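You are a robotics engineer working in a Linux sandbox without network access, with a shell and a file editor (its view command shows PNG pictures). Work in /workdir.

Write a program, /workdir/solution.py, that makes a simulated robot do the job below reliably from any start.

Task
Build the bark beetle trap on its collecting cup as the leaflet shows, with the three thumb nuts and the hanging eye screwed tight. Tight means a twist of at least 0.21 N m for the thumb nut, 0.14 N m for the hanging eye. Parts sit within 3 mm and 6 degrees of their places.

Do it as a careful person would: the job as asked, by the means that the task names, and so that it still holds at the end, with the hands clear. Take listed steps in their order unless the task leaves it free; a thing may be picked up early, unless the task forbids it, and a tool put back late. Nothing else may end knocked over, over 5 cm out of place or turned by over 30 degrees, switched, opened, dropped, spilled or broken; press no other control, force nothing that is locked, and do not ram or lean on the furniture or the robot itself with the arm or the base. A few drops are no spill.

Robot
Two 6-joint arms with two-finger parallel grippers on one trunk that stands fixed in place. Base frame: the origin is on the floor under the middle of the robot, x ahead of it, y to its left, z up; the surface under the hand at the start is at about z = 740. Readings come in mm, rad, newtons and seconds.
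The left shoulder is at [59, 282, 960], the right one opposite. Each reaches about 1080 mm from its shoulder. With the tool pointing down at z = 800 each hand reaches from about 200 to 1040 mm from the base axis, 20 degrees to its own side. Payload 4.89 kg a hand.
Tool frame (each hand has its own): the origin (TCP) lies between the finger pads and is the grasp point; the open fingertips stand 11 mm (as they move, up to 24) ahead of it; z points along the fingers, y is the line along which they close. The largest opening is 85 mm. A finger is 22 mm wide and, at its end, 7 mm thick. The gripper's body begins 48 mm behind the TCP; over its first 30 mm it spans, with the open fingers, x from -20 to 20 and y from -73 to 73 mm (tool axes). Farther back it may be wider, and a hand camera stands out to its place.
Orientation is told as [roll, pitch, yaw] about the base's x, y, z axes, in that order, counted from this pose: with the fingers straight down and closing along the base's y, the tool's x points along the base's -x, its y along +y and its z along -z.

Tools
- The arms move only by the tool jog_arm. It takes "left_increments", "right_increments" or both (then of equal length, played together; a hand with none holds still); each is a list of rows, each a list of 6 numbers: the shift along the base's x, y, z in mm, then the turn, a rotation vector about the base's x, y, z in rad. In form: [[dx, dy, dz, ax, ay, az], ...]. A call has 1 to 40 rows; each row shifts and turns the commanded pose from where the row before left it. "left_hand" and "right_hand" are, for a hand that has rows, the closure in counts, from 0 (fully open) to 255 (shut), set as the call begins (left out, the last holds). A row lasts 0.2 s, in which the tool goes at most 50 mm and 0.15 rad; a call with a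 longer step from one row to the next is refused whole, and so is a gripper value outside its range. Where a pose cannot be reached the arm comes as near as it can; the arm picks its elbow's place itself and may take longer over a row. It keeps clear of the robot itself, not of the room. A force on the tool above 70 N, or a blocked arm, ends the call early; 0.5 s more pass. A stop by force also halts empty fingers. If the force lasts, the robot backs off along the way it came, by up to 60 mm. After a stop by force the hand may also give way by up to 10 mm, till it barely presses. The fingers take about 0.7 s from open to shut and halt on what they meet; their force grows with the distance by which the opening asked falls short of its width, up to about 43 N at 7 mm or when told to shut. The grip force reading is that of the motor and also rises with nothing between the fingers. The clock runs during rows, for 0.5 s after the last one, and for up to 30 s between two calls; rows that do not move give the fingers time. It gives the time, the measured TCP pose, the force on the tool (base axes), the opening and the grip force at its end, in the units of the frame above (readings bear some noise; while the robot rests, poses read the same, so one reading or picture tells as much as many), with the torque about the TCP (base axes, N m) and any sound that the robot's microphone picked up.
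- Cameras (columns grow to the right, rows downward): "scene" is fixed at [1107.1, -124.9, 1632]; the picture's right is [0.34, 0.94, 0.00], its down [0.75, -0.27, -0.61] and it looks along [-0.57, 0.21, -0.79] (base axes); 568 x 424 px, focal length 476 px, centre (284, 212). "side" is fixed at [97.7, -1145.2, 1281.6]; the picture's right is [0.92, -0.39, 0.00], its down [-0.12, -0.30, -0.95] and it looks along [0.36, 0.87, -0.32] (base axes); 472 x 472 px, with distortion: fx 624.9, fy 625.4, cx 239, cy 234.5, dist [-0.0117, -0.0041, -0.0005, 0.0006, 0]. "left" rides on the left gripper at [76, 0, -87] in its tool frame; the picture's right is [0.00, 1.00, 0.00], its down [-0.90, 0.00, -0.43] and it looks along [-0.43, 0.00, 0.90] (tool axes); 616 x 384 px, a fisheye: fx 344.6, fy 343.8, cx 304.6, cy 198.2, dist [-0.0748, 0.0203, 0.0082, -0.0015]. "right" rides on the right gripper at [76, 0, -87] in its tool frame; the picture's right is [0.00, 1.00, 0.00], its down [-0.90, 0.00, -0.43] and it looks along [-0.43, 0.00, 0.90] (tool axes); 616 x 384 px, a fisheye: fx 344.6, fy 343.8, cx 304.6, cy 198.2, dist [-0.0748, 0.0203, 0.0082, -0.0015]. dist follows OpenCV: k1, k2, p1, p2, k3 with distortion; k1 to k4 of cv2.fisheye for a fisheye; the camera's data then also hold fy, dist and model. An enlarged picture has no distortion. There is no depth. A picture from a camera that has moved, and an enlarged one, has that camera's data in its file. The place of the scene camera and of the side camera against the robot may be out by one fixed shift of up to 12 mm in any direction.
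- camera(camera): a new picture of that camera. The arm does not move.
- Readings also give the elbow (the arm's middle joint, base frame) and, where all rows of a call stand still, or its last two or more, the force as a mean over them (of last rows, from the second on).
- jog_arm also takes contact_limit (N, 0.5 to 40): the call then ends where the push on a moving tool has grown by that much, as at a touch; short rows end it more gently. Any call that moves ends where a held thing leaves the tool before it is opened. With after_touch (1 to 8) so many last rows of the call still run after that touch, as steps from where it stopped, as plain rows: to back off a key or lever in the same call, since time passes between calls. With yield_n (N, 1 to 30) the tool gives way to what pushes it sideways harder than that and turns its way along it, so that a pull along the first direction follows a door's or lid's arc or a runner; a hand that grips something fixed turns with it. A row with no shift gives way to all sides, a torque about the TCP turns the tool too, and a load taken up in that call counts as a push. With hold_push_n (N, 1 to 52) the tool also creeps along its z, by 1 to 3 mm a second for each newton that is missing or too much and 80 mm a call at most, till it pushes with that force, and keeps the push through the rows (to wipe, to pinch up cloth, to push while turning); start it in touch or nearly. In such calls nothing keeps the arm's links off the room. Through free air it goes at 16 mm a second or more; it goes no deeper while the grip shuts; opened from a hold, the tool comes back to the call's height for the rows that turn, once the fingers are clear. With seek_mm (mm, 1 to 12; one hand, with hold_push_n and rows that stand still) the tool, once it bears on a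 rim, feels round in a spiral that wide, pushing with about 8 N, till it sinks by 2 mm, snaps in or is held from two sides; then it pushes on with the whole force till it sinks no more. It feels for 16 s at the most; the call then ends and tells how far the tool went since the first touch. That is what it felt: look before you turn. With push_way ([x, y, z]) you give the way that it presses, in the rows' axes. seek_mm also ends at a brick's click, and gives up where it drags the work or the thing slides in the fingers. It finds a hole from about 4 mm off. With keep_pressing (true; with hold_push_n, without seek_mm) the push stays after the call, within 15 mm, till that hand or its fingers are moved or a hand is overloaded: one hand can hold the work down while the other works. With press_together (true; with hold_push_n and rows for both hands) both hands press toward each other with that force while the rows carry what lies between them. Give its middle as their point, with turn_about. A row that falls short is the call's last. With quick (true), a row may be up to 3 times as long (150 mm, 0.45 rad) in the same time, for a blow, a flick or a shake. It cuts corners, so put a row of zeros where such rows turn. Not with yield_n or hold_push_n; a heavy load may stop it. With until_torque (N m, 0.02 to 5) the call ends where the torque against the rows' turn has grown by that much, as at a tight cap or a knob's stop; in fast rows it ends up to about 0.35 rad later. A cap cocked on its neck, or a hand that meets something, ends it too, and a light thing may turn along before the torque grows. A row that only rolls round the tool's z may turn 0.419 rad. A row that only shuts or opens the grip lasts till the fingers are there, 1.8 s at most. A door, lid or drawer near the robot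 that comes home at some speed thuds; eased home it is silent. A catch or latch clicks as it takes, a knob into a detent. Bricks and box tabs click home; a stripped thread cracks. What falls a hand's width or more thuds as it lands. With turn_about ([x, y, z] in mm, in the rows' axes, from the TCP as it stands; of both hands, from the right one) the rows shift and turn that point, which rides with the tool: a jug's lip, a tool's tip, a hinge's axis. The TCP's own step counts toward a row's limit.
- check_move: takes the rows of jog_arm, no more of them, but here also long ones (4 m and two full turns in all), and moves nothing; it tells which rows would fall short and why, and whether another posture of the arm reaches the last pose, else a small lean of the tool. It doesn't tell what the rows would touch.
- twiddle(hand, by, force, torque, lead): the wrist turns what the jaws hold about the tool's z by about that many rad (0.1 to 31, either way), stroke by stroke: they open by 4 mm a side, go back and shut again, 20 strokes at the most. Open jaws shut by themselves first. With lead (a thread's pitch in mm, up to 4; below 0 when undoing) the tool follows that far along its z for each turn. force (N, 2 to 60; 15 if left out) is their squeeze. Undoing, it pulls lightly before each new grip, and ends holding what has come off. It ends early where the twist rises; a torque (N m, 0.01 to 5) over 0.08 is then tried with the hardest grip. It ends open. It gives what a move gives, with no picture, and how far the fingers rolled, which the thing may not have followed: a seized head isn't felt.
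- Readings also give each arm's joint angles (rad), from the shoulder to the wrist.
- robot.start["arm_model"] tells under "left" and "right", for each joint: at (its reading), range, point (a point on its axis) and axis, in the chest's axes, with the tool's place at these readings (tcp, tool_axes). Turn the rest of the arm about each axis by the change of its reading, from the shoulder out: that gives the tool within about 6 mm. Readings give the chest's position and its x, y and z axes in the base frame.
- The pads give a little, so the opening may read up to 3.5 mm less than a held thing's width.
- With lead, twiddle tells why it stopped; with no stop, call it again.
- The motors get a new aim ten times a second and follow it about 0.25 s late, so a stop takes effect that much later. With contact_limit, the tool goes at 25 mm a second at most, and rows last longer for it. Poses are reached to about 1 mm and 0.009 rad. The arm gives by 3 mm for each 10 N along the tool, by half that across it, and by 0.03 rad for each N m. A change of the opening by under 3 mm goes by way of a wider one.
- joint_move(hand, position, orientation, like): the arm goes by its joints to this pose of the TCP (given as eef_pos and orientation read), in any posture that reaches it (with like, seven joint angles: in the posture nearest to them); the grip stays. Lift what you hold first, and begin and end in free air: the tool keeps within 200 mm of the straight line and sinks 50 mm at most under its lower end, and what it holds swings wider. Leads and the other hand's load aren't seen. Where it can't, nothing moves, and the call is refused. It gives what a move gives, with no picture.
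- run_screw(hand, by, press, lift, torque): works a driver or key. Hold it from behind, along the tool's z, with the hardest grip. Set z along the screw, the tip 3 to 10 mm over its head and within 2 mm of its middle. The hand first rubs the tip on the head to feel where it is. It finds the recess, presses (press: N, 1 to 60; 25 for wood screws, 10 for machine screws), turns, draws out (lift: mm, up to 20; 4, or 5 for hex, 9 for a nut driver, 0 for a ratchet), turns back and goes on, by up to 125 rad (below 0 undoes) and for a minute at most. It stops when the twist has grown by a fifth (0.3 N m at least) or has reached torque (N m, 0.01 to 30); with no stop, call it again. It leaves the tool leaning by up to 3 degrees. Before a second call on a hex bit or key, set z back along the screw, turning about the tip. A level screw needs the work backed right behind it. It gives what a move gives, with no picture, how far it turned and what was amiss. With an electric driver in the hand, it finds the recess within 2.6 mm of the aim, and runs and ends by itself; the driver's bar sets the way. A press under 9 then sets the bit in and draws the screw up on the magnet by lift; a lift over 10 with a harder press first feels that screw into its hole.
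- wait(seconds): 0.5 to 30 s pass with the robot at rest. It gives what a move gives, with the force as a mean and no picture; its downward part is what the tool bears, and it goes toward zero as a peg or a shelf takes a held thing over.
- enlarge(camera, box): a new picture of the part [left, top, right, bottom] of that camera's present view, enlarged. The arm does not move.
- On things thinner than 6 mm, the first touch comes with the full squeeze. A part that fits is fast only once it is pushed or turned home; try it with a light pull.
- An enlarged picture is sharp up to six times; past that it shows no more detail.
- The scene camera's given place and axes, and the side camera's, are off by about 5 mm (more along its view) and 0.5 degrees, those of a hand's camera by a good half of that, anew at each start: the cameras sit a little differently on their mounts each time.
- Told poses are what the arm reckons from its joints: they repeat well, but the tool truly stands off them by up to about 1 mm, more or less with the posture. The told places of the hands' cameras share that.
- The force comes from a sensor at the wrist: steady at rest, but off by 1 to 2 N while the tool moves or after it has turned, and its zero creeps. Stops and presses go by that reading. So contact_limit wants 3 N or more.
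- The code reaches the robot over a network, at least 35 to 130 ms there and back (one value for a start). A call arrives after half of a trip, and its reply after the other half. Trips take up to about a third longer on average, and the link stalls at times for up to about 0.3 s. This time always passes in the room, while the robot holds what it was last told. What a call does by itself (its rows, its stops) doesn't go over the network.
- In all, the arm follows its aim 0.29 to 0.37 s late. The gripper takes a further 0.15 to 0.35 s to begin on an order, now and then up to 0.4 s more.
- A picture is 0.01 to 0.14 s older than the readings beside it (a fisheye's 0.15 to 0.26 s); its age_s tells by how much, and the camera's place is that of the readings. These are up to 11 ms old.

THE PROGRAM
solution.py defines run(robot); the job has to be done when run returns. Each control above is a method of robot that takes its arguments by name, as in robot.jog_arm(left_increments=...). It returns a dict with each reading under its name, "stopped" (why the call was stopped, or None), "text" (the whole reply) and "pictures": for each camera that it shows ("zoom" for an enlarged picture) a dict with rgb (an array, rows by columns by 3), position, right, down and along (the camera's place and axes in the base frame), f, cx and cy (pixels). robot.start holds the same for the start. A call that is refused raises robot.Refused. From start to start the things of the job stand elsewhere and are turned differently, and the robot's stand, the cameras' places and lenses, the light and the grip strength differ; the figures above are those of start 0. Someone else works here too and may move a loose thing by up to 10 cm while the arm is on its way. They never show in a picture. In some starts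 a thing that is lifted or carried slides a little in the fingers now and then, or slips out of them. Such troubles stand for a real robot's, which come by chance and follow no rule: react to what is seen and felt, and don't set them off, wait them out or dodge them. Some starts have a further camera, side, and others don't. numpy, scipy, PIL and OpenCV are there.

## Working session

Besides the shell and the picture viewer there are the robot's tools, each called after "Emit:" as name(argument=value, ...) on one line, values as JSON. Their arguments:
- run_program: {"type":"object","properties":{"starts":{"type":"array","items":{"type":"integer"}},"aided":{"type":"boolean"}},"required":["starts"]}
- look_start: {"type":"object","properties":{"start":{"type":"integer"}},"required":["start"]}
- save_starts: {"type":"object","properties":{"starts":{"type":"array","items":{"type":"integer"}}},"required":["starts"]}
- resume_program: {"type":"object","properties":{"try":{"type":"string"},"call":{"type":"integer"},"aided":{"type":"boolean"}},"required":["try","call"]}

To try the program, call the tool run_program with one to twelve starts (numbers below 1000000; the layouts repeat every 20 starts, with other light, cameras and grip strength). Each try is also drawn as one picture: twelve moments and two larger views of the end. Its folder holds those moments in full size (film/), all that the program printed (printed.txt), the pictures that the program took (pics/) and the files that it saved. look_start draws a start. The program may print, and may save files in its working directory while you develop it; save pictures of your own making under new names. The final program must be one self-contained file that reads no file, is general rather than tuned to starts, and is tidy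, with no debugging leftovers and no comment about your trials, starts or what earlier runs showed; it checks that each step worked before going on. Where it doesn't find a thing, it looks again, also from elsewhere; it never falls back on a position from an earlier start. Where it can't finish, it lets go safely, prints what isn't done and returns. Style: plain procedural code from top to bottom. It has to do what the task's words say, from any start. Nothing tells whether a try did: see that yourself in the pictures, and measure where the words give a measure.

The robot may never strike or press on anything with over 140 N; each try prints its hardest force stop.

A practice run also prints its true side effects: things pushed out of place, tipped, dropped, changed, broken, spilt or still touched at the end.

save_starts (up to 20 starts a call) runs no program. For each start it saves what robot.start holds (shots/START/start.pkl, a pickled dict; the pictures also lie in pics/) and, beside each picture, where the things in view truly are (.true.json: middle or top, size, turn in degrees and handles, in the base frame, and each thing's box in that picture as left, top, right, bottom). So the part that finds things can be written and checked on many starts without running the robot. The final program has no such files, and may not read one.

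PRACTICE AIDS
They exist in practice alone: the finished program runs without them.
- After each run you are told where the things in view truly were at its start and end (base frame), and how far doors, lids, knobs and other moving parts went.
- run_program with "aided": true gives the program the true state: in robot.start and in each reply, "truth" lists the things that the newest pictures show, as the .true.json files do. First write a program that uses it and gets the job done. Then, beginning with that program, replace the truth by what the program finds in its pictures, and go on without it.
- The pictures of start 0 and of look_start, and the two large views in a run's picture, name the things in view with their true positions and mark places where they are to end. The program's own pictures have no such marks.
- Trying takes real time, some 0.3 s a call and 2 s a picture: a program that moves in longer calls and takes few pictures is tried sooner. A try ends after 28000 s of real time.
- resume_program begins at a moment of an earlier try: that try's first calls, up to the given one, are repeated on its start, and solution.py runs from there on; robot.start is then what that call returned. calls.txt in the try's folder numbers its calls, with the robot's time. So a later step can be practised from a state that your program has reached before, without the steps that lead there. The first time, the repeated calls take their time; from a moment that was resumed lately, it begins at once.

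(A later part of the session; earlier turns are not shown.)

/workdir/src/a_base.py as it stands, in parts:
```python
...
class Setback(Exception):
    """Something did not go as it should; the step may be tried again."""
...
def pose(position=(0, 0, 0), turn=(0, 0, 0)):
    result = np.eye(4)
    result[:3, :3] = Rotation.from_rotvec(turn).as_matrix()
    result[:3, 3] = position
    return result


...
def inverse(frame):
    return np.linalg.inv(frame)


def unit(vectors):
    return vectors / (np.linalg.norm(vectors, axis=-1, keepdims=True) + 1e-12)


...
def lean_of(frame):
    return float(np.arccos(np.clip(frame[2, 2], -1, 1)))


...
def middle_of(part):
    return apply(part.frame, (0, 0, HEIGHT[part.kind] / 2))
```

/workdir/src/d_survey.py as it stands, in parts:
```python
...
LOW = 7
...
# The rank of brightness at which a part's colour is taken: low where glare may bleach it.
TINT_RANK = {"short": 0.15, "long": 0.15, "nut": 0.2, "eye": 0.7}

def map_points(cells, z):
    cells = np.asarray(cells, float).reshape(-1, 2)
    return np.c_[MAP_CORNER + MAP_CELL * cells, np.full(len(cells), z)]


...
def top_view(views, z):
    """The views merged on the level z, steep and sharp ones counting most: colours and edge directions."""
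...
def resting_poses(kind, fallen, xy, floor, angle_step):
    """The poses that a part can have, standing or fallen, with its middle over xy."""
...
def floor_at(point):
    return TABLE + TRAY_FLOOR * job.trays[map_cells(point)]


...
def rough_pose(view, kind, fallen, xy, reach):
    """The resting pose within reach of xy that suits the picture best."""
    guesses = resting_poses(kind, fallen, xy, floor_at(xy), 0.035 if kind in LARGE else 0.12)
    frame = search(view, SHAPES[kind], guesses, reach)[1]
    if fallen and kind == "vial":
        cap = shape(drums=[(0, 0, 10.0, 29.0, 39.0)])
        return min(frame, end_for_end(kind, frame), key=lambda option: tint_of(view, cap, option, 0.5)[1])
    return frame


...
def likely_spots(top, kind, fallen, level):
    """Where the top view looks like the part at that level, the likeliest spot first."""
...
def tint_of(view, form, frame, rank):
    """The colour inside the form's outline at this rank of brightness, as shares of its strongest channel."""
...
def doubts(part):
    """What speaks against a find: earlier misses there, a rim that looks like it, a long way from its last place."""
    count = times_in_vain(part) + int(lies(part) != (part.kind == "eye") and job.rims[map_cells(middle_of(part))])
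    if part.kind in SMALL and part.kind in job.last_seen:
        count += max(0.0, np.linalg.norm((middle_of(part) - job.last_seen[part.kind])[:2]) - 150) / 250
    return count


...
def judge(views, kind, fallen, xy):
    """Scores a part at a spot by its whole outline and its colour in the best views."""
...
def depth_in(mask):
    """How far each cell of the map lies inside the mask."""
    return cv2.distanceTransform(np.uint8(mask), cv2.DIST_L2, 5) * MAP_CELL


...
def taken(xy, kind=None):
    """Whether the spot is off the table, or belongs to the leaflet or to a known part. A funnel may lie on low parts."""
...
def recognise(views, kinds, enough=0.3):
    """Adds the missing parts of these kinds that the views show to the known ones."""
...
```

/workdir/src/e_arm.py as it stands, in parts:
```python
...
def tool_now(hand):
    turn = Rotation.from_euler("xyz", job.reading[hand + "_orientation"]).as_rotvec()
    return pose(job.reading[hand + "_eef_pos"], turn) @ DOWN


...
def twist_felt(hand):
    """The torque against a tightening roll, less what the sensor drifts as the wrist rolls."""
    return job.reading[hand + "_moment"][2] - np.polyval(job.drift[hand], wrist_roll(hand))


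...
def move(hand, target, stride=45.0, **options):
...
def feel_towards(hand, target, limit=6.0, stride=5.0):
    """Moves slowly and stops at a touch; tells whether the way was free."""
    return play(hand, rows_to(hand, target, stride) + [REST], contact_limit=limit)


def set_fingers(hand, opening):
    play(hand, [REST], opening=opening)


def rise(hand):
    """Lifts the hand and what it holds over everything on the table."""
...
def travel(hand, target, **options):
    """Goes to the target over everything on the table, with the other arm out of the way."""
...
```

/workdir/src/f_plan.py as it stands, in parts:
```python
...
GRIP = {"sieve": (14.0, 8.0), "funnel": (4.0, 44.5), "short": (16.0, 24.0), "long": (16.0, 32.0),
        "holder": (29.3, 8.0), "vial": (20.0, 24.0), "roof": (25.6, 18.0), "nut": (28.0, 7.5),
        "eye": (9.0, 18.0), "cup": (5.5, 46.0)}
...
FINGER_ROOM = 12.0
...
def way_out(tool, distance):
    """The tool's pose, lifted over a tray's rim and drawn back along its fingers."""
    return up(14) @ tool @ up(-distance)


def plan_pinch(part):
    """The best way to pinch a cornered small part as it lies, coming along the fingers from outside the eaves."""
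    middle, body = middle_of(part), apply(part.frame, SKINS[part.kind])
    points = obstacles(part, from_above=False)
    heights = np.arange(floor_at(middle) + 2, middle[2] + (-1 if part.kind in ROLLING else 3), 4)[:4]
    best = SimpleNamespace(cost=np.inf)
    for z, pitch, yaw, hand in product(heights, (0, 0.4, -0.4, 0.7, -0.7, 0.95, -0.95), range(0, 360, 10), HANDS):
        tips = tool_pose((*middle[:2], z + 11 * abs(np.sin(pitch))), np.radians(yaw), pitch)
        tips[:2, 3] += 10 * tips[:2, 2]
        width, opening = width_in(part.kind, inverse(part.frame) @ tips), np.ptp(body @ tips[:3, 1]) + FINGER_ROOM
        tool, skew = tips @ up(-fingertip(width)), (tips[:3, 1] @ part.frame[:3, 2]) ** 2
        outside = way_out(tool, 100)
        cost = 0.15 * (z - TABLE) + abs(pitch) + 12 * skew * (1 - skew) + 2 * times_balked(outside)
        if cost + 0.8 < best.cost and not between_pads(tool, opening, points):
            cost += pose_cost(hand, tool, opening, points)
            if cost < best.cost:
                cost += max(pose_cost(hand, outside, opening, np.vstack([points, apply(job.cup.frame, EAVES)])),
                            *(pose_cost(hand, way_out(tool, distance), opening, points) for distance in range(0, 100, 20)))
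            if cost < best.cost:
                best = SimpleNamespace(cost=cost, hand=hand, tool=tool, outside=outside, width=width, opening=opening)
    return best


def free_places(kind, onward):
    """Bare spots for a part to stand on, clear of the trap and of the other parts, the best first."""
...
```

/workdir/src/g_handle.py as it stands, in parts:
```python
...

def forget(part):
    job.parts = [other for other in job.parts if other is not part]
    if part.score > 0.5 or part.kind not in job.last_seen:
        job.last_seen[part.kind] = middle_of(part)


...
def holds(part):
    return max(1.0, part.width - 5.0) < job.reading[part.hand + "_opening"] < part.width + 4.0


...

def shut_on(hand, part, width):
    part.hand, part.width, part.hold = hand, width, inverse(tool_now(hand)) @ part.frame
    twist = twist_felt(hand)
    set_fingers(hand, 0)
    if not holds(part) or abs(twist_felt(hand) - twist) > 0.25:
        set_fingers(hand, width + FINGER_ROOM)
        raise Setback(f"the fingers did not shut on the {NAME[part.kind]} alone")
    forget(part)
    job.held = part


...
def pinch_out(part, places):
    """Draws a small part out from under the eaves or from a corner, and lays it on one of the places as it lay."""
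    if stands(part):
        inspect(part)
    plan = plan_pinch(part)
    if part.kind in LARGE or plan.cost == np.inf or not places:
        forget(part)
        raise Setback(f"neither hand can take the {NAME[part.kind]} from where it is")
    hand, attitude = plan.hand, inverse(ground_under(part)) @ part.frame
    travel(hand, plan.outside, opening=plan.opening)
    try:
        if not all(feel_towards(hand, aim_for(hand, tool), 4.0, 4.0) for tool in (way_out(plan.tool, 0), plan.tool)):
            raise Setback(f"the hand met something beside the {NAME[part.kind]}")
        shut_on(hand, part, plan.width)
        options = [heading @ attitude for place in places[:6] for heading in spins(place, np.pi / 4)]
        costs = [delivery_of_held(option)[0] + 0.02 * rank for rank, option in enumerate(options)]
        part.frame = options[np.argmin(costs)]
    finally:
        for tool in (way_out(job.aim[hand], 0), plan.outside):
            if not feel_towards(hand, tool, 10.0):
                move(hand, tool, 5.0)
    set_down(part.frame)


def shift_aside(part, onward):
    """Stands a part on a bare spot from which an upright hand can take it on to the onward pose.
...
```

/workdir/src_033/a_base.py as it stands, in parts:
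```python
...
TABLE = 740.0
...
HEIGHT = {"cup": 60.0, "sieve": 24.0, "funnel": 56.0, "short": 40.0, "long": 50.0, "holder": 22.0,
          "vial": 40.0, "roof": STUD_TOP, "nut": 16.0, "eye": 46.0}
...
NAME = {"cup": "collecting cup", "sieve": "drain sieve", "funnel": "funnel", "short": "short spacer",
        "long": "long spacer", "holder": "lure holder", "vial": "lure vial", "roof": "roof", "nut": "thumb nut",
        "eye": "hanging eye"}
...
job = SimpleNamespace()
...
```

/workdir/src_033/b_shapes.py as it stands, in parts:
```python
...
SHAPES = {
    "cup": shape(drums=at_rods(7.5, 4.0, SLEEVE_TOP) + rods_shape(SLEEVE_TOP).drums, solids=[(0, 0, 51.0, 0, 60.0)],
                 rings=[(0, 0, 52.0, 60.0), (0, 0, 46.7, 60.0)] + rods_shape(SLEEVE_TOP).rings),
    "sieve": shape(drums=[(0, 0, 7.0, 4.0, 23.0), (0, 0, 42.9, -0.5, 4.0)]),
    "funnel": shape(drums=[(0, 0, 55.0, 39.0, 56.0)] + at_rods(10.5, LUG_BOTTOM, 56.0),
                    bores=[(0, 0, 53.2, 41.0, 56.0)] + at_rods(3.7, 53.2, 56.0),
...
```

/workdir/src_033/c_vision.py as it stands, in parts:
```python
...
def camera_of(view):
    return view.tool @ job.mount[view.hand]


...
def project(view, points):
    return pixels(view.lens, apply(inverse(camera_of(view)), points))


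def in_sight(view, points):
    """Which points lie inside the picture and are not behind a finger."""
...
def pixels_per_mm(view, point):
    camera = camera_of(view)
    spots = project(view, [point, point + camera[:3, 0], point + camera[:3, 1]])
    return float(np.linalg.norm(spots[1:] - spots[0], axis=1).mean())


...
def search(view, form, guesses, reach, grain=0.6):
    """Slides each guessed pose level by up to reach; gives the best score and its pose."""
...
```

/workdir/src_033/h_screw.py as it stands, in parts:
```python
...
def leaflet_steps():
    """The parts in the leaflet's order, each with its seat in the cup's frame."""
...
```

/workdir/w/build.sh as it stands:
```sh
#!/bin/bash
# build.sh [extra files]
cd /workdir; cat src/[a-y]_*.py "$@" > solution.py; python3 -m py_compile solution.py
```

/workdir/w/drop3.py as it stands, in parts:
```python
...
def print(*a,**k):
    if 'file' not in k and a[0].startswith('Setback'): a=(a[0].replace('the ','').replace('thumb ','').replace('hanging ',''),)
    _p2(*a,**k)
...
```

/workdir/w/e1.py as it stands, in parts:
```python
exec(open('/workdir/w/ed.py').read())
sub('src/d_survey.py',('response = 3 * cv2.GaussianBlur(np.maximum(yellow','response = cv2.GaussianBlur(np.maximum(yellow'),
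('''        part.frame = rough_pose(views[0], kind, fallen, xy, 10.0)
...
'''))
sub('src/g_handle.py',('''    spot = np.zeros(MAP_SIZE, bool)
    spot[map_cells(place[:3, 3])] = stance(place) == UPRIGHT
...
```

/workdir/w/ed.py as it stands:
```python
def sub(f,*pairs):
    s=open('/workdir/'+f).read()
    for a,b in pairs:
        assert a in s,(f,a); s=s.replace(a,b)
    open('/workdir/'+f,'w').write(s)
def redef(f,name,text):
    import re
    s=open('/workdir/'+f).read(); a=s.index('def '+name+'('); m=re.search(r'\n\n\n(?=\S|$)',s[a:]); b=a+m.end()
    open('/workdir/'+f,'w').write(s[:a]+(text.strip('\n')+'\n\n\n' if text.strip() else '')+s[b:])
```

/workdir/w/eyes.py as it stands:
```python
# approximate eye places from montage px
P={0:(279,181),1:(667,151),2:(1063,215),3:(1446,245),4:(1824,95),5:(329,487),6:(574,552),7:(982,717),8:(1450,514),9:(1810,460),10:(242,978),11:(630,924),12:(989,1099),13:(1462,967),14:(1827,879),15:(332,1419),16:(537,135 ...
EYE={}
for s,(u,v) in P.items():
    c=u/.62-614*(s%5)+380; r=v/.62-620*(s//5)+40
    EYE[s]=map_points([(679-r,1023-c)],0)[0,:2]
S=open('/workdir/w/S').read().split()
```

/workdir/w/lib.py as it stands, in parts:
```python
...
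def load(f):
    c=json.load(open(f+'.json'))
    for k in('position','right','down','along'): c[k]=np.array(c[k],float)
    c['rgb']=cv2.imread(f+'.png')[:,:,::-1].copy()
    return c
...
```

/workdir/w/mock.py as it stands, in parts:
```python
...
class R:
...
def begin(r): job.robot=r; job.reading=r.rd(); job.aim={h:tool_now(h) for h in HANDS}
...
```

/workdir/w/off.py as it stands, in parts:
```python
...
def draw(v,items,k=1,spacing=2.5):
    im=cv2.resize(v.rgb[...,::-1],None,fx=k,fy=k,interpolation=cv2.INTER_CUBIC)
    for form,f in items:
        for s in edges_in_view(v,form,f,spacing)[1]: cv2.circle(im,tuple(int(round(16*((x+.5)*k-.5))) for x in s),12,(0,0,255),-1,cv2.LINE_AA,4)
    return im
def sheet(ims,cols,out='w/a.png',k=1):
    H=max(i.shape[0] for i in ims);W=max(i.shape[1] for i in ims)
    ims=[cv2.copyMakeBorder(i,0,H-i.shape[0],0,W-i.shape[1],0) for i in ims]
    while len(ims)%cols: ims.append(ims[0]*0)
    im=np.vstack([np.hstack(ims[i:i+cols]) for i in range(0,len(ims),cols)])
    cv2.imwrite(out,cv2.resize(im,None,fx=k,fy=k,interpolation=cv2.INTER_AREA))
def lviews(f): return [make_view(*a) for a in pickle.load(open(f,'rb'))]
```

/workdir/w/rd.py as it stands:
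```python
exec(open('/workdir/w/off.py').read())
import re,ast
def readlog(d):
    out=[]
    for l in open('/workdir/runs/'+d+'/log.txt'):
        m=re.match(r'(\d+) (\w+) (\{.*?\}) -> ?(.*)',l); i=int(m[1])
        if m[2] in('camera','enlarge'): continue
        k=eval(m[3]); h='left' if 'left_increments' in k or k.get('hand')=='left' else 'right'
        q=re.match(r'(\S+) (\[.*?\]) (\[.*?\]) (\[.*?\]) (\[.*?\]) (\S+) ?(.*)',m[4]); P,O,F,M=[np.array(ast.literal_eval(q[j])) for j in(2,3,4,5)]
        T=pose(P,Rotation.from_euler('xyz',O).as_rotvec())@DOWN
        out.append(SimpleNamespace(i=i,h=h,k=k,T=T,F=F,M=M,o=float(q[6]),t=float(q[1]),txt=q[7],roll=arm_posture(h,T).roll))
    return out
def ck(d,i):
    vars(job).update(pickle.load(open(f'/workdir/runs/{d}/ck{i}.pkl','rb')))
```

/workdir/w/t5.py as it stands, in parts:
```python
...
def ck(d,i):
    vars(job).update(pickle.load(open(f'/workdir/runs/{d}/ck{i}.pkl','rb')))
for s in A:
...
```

```bash
cd /workdir && cat > w/t12.py <<'E'
exec(open('/workdir/w/rd.py').read())
d='033_start170'; ims=[]
for n in ('311','347','396','495'):
    ck(d,'r'+n); V=lviews(f'runs/{d}/views{n}.pkl'); top=top_view(V,TABLE+LOW); true=np.array((506,-233))
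    sp=[xy for xy in likely_spots(top,'vial',True,LOW)[:200] if not taken(xy,'vial')]; ds=np.linalg.norm(np.array(sp)-true,axis=1)
    p=judge(V,'vial',True,true); v=max((v for v in V if in_sight(v,middle_of(p)+[(25,25,0),(-25,-25,0)]).all()),key=lambda v:unit(camera_of(v)[:3,3]-middle_of(p))[2]**5*v.lens['f']**1.5)
    print(n,np.argmax(ds<12),ds.min().round(),p.score,doubts(p),search(v,SHAPES['vial'],[p.frame],4)[0],tint_of(v,SHAPES['vial'],p.frame,.5),job.last_seen['vial'])
    c=project(v,middle_of(p))[0]; k=3/pixels_per_mm(v,middle_of(p)); ims.append(cv2.warpAffine(draw(v,[(SHAPES['vial'],p.frame)],1,1.5),np.array([[k,0,120-k*c[0]],[0,k,120-k*c[1]]]),(240,240)))
sheet(ims,4)
E
cat > w/t13.py <<'E'
exec(open('/workdir/w/rd.py').read())
for a in sys.argv[1:]:
    s,kind,n=a.split(':'); d=sorted(glob.glob(f'runs/*_start{s}'))[-1][5:]
    ck(d,'r'+n); V=lviews(f'runs/{d}/views{n}.pkl'); recognise(V,[kind],.3); p=job.parts[-1]; t0=time.time(); job.balked=[]
    pl=plan_pinch(p); print(s,p.kind,middle_of(p),'R',round(np.linalg.norm((middle_of(p)-job.cup.frame[:3,3])[:2])),round(pl.cost,1),*([pl.hand,'w',pl.width,round(pl.opening),'tcp',pl.tool[:3,3],'z',pl.tool[:3,2],'x',pl.tool[:3,0],'skew',round(pl.tool[:3,1]@p.frame[:3,2],2)] if pl.cost<np.inf else []),len(free_places(kind,job.cup.frame)),f'{time.time()-t0:.0f}s')
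E
(python3 w/t12.py & python3 w/t13.py 170:nut:632 176:nut:439 178:nut:682 182:nut:812 183:nut:714 177:long:341; wait)
```

```text
311 0 2.0 0.05181214951565566 0.0 0.7135353088378906 [1.   0.97 0.71] [ 497.48 -166.81  843.77]
347 6 2.0 0.08221020316110185 0.0 0.6995203495025635 [1.   0.96 0.73] [ 497.48 -166.81  843.77]
396 1 2.0 0.02251186672456157 0.0 0.7156996726989746 [1.   0.96 0.7 ] [ 497.48 -166.81  843.77]
495 4 2.0 0.45919635011890114 0.0 0.706996738910675 [1.   0.95 0.67] [ 497.48 -166.81  843.77]
170 nut [545.21  34.67 753.4 ] R 84 1.6 left w 16.0 28 tcp [539.75  36.66 769.24] z [ 0.37 -0.13 -0.92] x [-0.87  0.32 -0.39] skew -1.0 15 1s
176 nut [500.7  -41.07 753.4 ] R 106 1.6 right w 28.0 41 tcp [495.14 -41.07 768.65] z [ 0.39  0.   -0.92] x [-0.92  0.   -0.39] skew -0.04 15 1s
178 nut [676.22 145.   753.4 ] R 92 5.0 left w 28.0 44 tcp [676.22 154.2  767.66] z [-0.   -0.64 -0.76] x [ 0.    0.76 -0.64] skew -0.49 15 1s
182 nut [ 859.06 -344.45  757.4 ] R 433 3.8 right w 16.0 30 tcp [ 859.06 -344.45  778.92] z [ 0.  0. -1.] x [-1.  0.  0.] skew 0.99 15 1s
183 nut [486.54 -96.47 748.  ] R 117 4.1 right w 28.0 40 tcp [ 486.54 -105.68  775.66] z [ 0.    0.64 -0.76] x [-0.   -0.76 -0.64] skew 0.0 15 1s
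177 long [503.98 -33.21 748.  ] R 81 5.2 right w 16.0 56 tcp [503.98 -42.83 768.15] z [ 0.    0.64 -0.76] x [-0.   -0.76 -0.64] skew -0.75 15 1s
```

View /workdir/w/a.png

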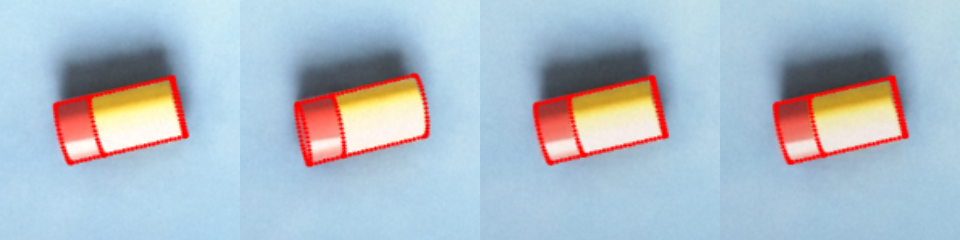

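```bash
cd /workdir && python3 - <<'E'
exec(open('/workdir/w/ed.py').read())
sub('src/d_survey.py',('"long": 0.15, "nut": 0.2,','"long": 0.15, "vial": 0.25, "nut": 0.2,'),("tint_of(view, cap, option, 0.5)[1]","tint_of(view, cap, option, 0.3)[1]"))
redef('src/g_handle.py','shut_on','''
def shut_on(hand, part, narrowest, widest):
    part.hand, part.hold, twist = hand, inverse(tool_now(hand)) @ part.frame, twist_felt(hand)
    set_fingers(hand, 0)
    part.width = float(np.clip(job.reading[hand + "_opening"] + 1, narrowest, widest))
    if not holds(part) or abs(twist_felt(hand) - twist) > 0.25:
        set_fingers(hand, widest + FINGER_ROOM)
        raise Setback(f"the fingers did not shut on the {NAME[part.kind]} alone")
    forget(part)
    job.held = part
''')
sub('src/g_handle.py',("shut_on(hand, part, width)\n","shut_on(hand, part, width, width)\n"),
("shut_on(hand, part, plan.width)","shut_on(hand, part, min(GRIP[part.kind][0], HEIGHT[part.kind]), plan.opening - FINGER_ROOM)"),
("""        forget(part)
        raise Setback(f"neither hand""","""        forget(part)
        job.not_there += [part] * bool(part.score < 1)
        raise Setback(f"neither hand"""))
sub('src/f_plan.py',("outside=outside, width=width, opening","outside=outside, opening"))
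sub('w/t13.py',("'w',pl.width,",""))
E
cat w/det2.py w/det3.py w/mock.py; python3 w/t12.py
```

```text
exec(open('/workdir/w/off.py').read())
_j=judge
def judge(*a):
    C.append(_j(*a)); return C[-1]
for d in sys.argv[1:]:
    t0=time.time(); C=[]
    views=lviews((glob.glob(d+'/survey.pkl')+sorted(glob.glob(d+'/views*.pkl')))[0]); job.last_seen={}; job.parts=[]; job.fitted=[]; job.not_there=[]; job.cup=None
    map_table(views); recognise(views,list(COUNT))
    pickle.dump((vars(job),C,np.uint8(top_view(views,760).colour),time.time()-t0),open(d+'/found.pkl','wb'))
import resource; print(resource.getrusage(0).ru_maxrss)
exec(open('/workdir/w/off.py').read())
import re; exec(open('/workdir/w/eyes.py').read())
ims=[]
for d in sys.argv[2:]:
    s=int(re.search(r'start(\d+)',d)[1])%20
    J,cands,im,dt=pickle.load(open(d+'/found.pkl','rb')); vars(job).update(J); parts=job.parts
    o=f'{s} {dt:.0f}s'
    for kind in COUNT:
        P=[p for p in parts if p.kind==kind]
        o+=f' {kind[:3]}'
        if len(P)<COUNT[kind]: o+=' MISSING'
        if P: o+=f' {min(c.score for c in P):.2f}'[0:]
        for c in P:
            m=middle_of(c)
            t=min(ALLT[str(s)],key=lambda t:np.linalg.norm(t['centre'][:2]-m[:2])); dd=np.linalg.norm(t['centre'][:2]-m[:2])
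            ok=kind in t['name'] and dd<(25 if kind in LARGE else 8) if any(kind in t['name'] for t in ALLT[str(s)]) else dd>15 if kind!='eye' else np.linalg.norm(m[:2]-EYE[s])<10
            o+='L'*lies(c)+('' if ok else f' WRONG({m[0]:.0f},{m[1]:.0f})')
        C=sorted([c for c in cands if c.kind==kind and all(apart(c.frame,p.frame)>15 for p in P)],key=lambda c:-c.score)
        if C and C[0].score>.3: o+=f'/{C[0].score:.2f}'
    print(o.replace('0.','.'))
    im=im[...,::-1].copy()
    im[cv2.Canny(np.uint8(job.trays)*255,50,100)>0]=(255,0,255); im[cv2.Canny(np.uint8(job.table)*255,50,100)>0]=(255,255,0); im[cv2.Canny(np.uint8(job.bare)*255,50,100)>0]=(0,255,0); leaflet=job.fixtures[-18*31:]
    if len(leaflet): cv2.line(im,*[tuple(int(x) for x in map_cells(leaflet[i])[::-1]) for i in(0,30)],(0,0,255),2)
    im=im[::-1,::-1].copy()
    for p in parts:
        r,c=map_cells(middle_of(p)); cv2.putText(im,p.kind[:3],(int(MAP_SIZE[1]-c+12),int(MAP_SIZE[0]-r)),0,.55,(0,255,255) if p.kind!='eye' else (0,0,255),1+(p.kind=='eye'))
    im=im[40:-20,380:-30].copy(); cv2.putText(im,str(s),(5,30),0,1,(0,255,0),2)
    ims.append(im)
sheet(ims,5,k=float(sys.argv[1]))
exec(open('/workdir/w/off.py').read()); exec(open('/workdir/w/eyes.py').read())
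class R:
    class Refused(Exception): pass
    def __init__(s):
        s.t={h:tool_pose((470,SIDE[h]*500,1100)) for h in HANDS}; s.o={h:85 for h in HANDS}; s.n=0; s.rows=0; s.m=0; s.p=0
    def rd(s,st=None):
        d={'stopped':st,'time':s.rows*.2}
        for h in HANDS:
            d[h+'_eef_pos']=s.t[h][:3,3].tolist(); d[h+'_orientation']=Rotation.from_matrix((s.t[h]@DOWN)[:3,:3]).as_euler('xyz').tolist()
            d[h+'_opening']=s.o[h]; d[h+'_joint angles']=[-SIDE[h]*arm_posture(h,s.t[h]).roll]; d[h+'_grasp_force']=0; d[h+'_moment']=[0,0,s.m]; d[h+'_ft_force']=[0,0,0]
        return d
    def jog_arm(s,**k):
        s.n+=1
        for h in HANDS:
            if h+'_increments' in k:
                rows=np.array(k[h+'_increments']); assert 0<len(rows)<=40; s.rows+=len(rows)+2.5
                for r in rows:
                    assert np.linalg.norm(r[:3])<=50 and (np.linalg.norm(r[3:])<=.15 or not r[:3].any() and np.linalg.norm(r[3:])<.419),r
                    s.t[h]=stepped(s.t[h],r)
                    if not (arm_posture(h,s.t[h]).reaches or abs(arm_posture(h,s.t[h]).roll)>2.89): print('unreach',h,s.t[h][:3,3])
                if h+'_hand' in k: s.o[h]=max(85*(1-k[h+'_hand']/255),W[0]-1); s.m=0
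                elif len(rows)==1: s.m+=.1
        return s.rd('tq' if k.get('until_torque') and s.n%5==0 else None)
W=[0]
def look(hand,points=None,margin=0):
    job.robot.p+=1; return SimpleNamespace(opening=job.reading[hand+'_opening'])
import traceback
def fit(view,form,frame,*a,**k):
    if traceback.extract_stack()[-2].name=='centre_on': return up(-.8)@frame,.8
    return frame,.8
def match_edges(*a): pass
def agreement(*a): return .9
def search(v,f,g,r): return .8,g[0]
def locate(hand,part,reach): W[0]=GRIP[part.kind][0]; job.robot.p+=1; return None,part.frame
def take_stock(): pass
def begin(r): job.robot=r; job.reading=r.rd(); job.aim={h:tool_now(h) for h in HANDS}
for s in map(int,sys.argv[1:]):
    J,C,im,dt=pickle.load(open(S[s]+'/found.pkl','rb')); vars(job).update(J); job.held=None; job.inland = cv2.distanceTransform(np.pad(np.uint8(job.table), 1), cv2.DIST_L2, 5)[1:-1, 1:-1] * MAP_CELL; job.last_seen={}; job.drift={h:[0,0,.03,0] for h in HANDS}; r=R(); run(r); print(s,'calls',r.n,'pics',r.p,'t',r.rows*.2)
311 0 2.0 0.5488743143555265 0.0 0.7135353088378906 [1.   0.97 0.71] [ 497.48 -166.81  843.77]
347 6 2.0 0.5583112948050577 0.0 0.6995203495025635 [1.   0.96 0.73] [ 497.48 -166.81  843.77]
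396 1 2.0 0.5686695235987488 0.0 0.7156996726989746 [1.   0.96 0.7 ] [ 497.48 -166.81  843.77]
495 4 2.0 0.5630731188912507 0.0 0.706996738910675 [1.   0.95 0.67] [ 497.48 -166.81  843.77]
```

```bash
cd /workdir && cat > w/drop4.py <<'E'
_put,_run=put,run
DROPS={}
def put(seat):
    global HANDS
    p=job.held; h=p.hand; i=len(job.fitted)
    if not DROPS.get(i): return _put(seat)
    DROPS[i]-=1; rise(h); corner=RNG.random()<.3; both=HANDS
    for _ in range(12):
        a=RNG.uniform(0,6.28); xy=job.cup.frame[:2,3]+RNG.uniform(66,90)*np.array([np.cos(a),np.sin(a)])
        if corner:
            m=cv2.blur(np.float32(job.trays),(61,61)); c=map_points(np.argwhere((depth_in(job.trays)>19)&(m<.6)),0)[:,:2]; c=c[c[:,1]<250]; xy=c[RNG.integers(len(c))]
        fake=SimpleNamespace(kind='nut',frame=pose((*xy,floor_at(xy)+10)))
        HANDS=(h,); pl=plan_pinch(fake); HANDS=both
        if pl.cost<np.inf: break
    else: return _put(seat)
    t=way_out(pl.tool,GRIP[p.kind][1]+RNG.uniform(0,12)); travel(h,pl.outside); feel_towards(h,t,4.)
    job.held=None; job.last_seen[p.kind]=p.frame[:3,3]; set_fingers(h,40); move(h,pl.outside,20.); rise(h)
    raise Setback(f'X {p.kind} {"corner"*corner}({xy[0]:.0f},{xy[1]:.0f})')
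_p2=print
def print(*a,**k):
    if 'file' not in k and a[0].startswith('Setback'): a=(a[0].replace('the ','').replace('thumb ','').replace('hanging ',''),)
    _p2(*a,**k)
_pinch=pinch_out
def pinch_out(part,places):
    print('pinch_out',part.kind,middle_of(part),lean_of(part.frame)); _pinch(part,places); print('pinched',middle_of(part))
def run(robot):
    global RNG
    RNG=np.random.default_rng(int(robot.start['pictures']['scene']['rgb'].sum()))
    DROPS.update({int(RNG.choice([4,8,11,14])):1,18:1,19:1}); _run(robot)
E
ds=$(ls -d runs/030_start* runs/033_start* ); (python3 w/det2.py $(echo "$ds" | sed -n '1~2p') & python3 w/det2.py $(echo "$ds" | sed -n '2~2p'); wait); python3 w/det3.py .3 $ds | sed 's/ cup.* sho / sho /'
```

```text
Still running in the background as job /tmp/bash_jobs.1000/07dd0ab6468b (pid 16410).
```

```bash
cat /tmp/bash_jobs.1000/07dd0ab6468b/stdout /tmp/bash_jobs.1000/07dd0ab6468b/stderr
```

```text
322044
315552
1 66s sho .85/.41 lon .82/.30 via .79/.53 nut .64/.33 eye .59/.42
2 66s sho .74/.43 lon .80 via .78/.49 nut .71/.37 eye .67
5 66s sho .61L/.46 lon .67 via .83/.41 nut .53/.33 eye .59
6 67s sho .89/.34 lon .88/.38 via .84/.68 nut .75/.38 eye .61/.31
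7 61s sho .80/.35 lon .80/.40 via .80/.63 nut .66/.37 eye .69/.37
8 60s sho .74/.41 lon .76/.38 via .76/.41 nut .67/.35 eye .57/.39
9 57s sho .77/.38 lon .83/.36 via .78/.45 nut .74/.33 eye .51
11 63s sho .82/.38 lon .82/.37 via .83/.36 nut .67/.38 eye .53/.41
13 54s sho .68/.35 lon .76/.32 via .78/.45 nut .56/.37 eye .57/.39
14 56s sho .80 lon .63 via .81/.47 nut .66/.31 eye .59
16 57s sho .72/.40 lon .64L/.39 via .83/.42 nut .63/.35 eye .57/.41
17 64s sho .61L/.33 lon .72/.36 via .82/.65 nut .64/.36 eye .57/.43
10 56s sho .72/.36 lon .80/.33 via .73/.46 nut .63/.35 eye .56/.41
12 59s sho .88/.41 lon .78/.32 via .83/.52 nut .60/.41 eye .63/.37
15 48s sho .67/.38 lon .54/.34 via .85/.47 nut .75/.40 eye .64/.42
16 59s sho .61/.38 lon .62L/.34 via .77/.45 nut .55/.36 eye .63/.37
17 52s sho .61L/.37 lon .82/.40 via .85/.64 nut .68/.33 eye .56/.39
18 59s sho .79/.33 lon .83/.34 via .83/.48 nut .68/.51 eye .53/.32
19 65s sho .61/.34 lon .79/.39 via .79/.57 nut .60/.41 eye .58/.42
0 60s sho .88/.33 lon .81 via .90/.59 nut .59/.37 eye .53
2 54s sho .76/.33 lon .77/.35 via .86/.53 nut .75/.37 eye .68
3 55s sho .85/.40 lon .79/.37 via .83/.55 nut .68/.34 eye .59/.35
4 54s sho .53/.44 lon .52 WRONG(912,-264)/.30 via .78/.53 nut .62/.41 eye .53 WRONG(870,-387)/.42
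5 52s sho .60L/.38 lon .57 via .80/.43 nut .59/.43 eye .57/.31
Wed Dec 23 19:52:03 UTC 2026
```

```bash
cd /workdir && (python3 w/mock.py 2 | tail -2 & python3 - <<'E'
import sys; sys.argv[1:]=[]
exec(open('/workdir/w/mock.py').read())
def ck(d,i): vars(job).update(pickle.load(open(f'/workdir/runs/{d}/ck{i}.pkl','rb')))
ck('033_start176','r439'); r=R(); begin(r)
p=SimpleNamespace(kind='nut',score=.5,frame=resting_poses('nut',True,(501,-41),740,.1)[0]); job.parts.append(p)
shift_aside(p,job.cup.frame@leaflet_steps()[16][1]); print(middle_of(p),r.n,job.held)
exec(open('/workdir/w/drop4.py').read()); RNG=np.random.default_rng(1)
for k in range(5):
    DROPS[len(job.fitted)]=1; job.held=p; forget(p); t0=time.time()
    try: put(np.eye(4))
    except Setback as e: print(str(e),round(time.time()-t0))
E
wait) && bash w/build.sh w/spy.py w/full.py w/drop4.py && cp -r src src_034
```

```text
The trap is built.
2 calls 619 pics 162 t 1179.1000000000001
[400.   50.  753.4] 15 None
X nut (653,53) 4
X nut (558,-39) 6
X nut corner(364,-126) 1
X nut (503,-19) 0
X nut (515,-28) 1
```

```bash
cd /workdir && tail -5 solution.py && ls runs | tail -3
```

```text
    print('pinch_out',part.kind,middle_of(part),lean_of(part.frame)); _pinch(part,places); print('pinched',middle_of(part))
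def run(robot):
    global RNG
    RNG=np.random.default_rng(int(robot.start['pictures']['scene']['rgb'].sum()))
    DROPS.update({int(RNG.choice([4,8,11,14])):1,18:1,19:1}); _run(robot)
033_start183
033_start184
033_start185
```

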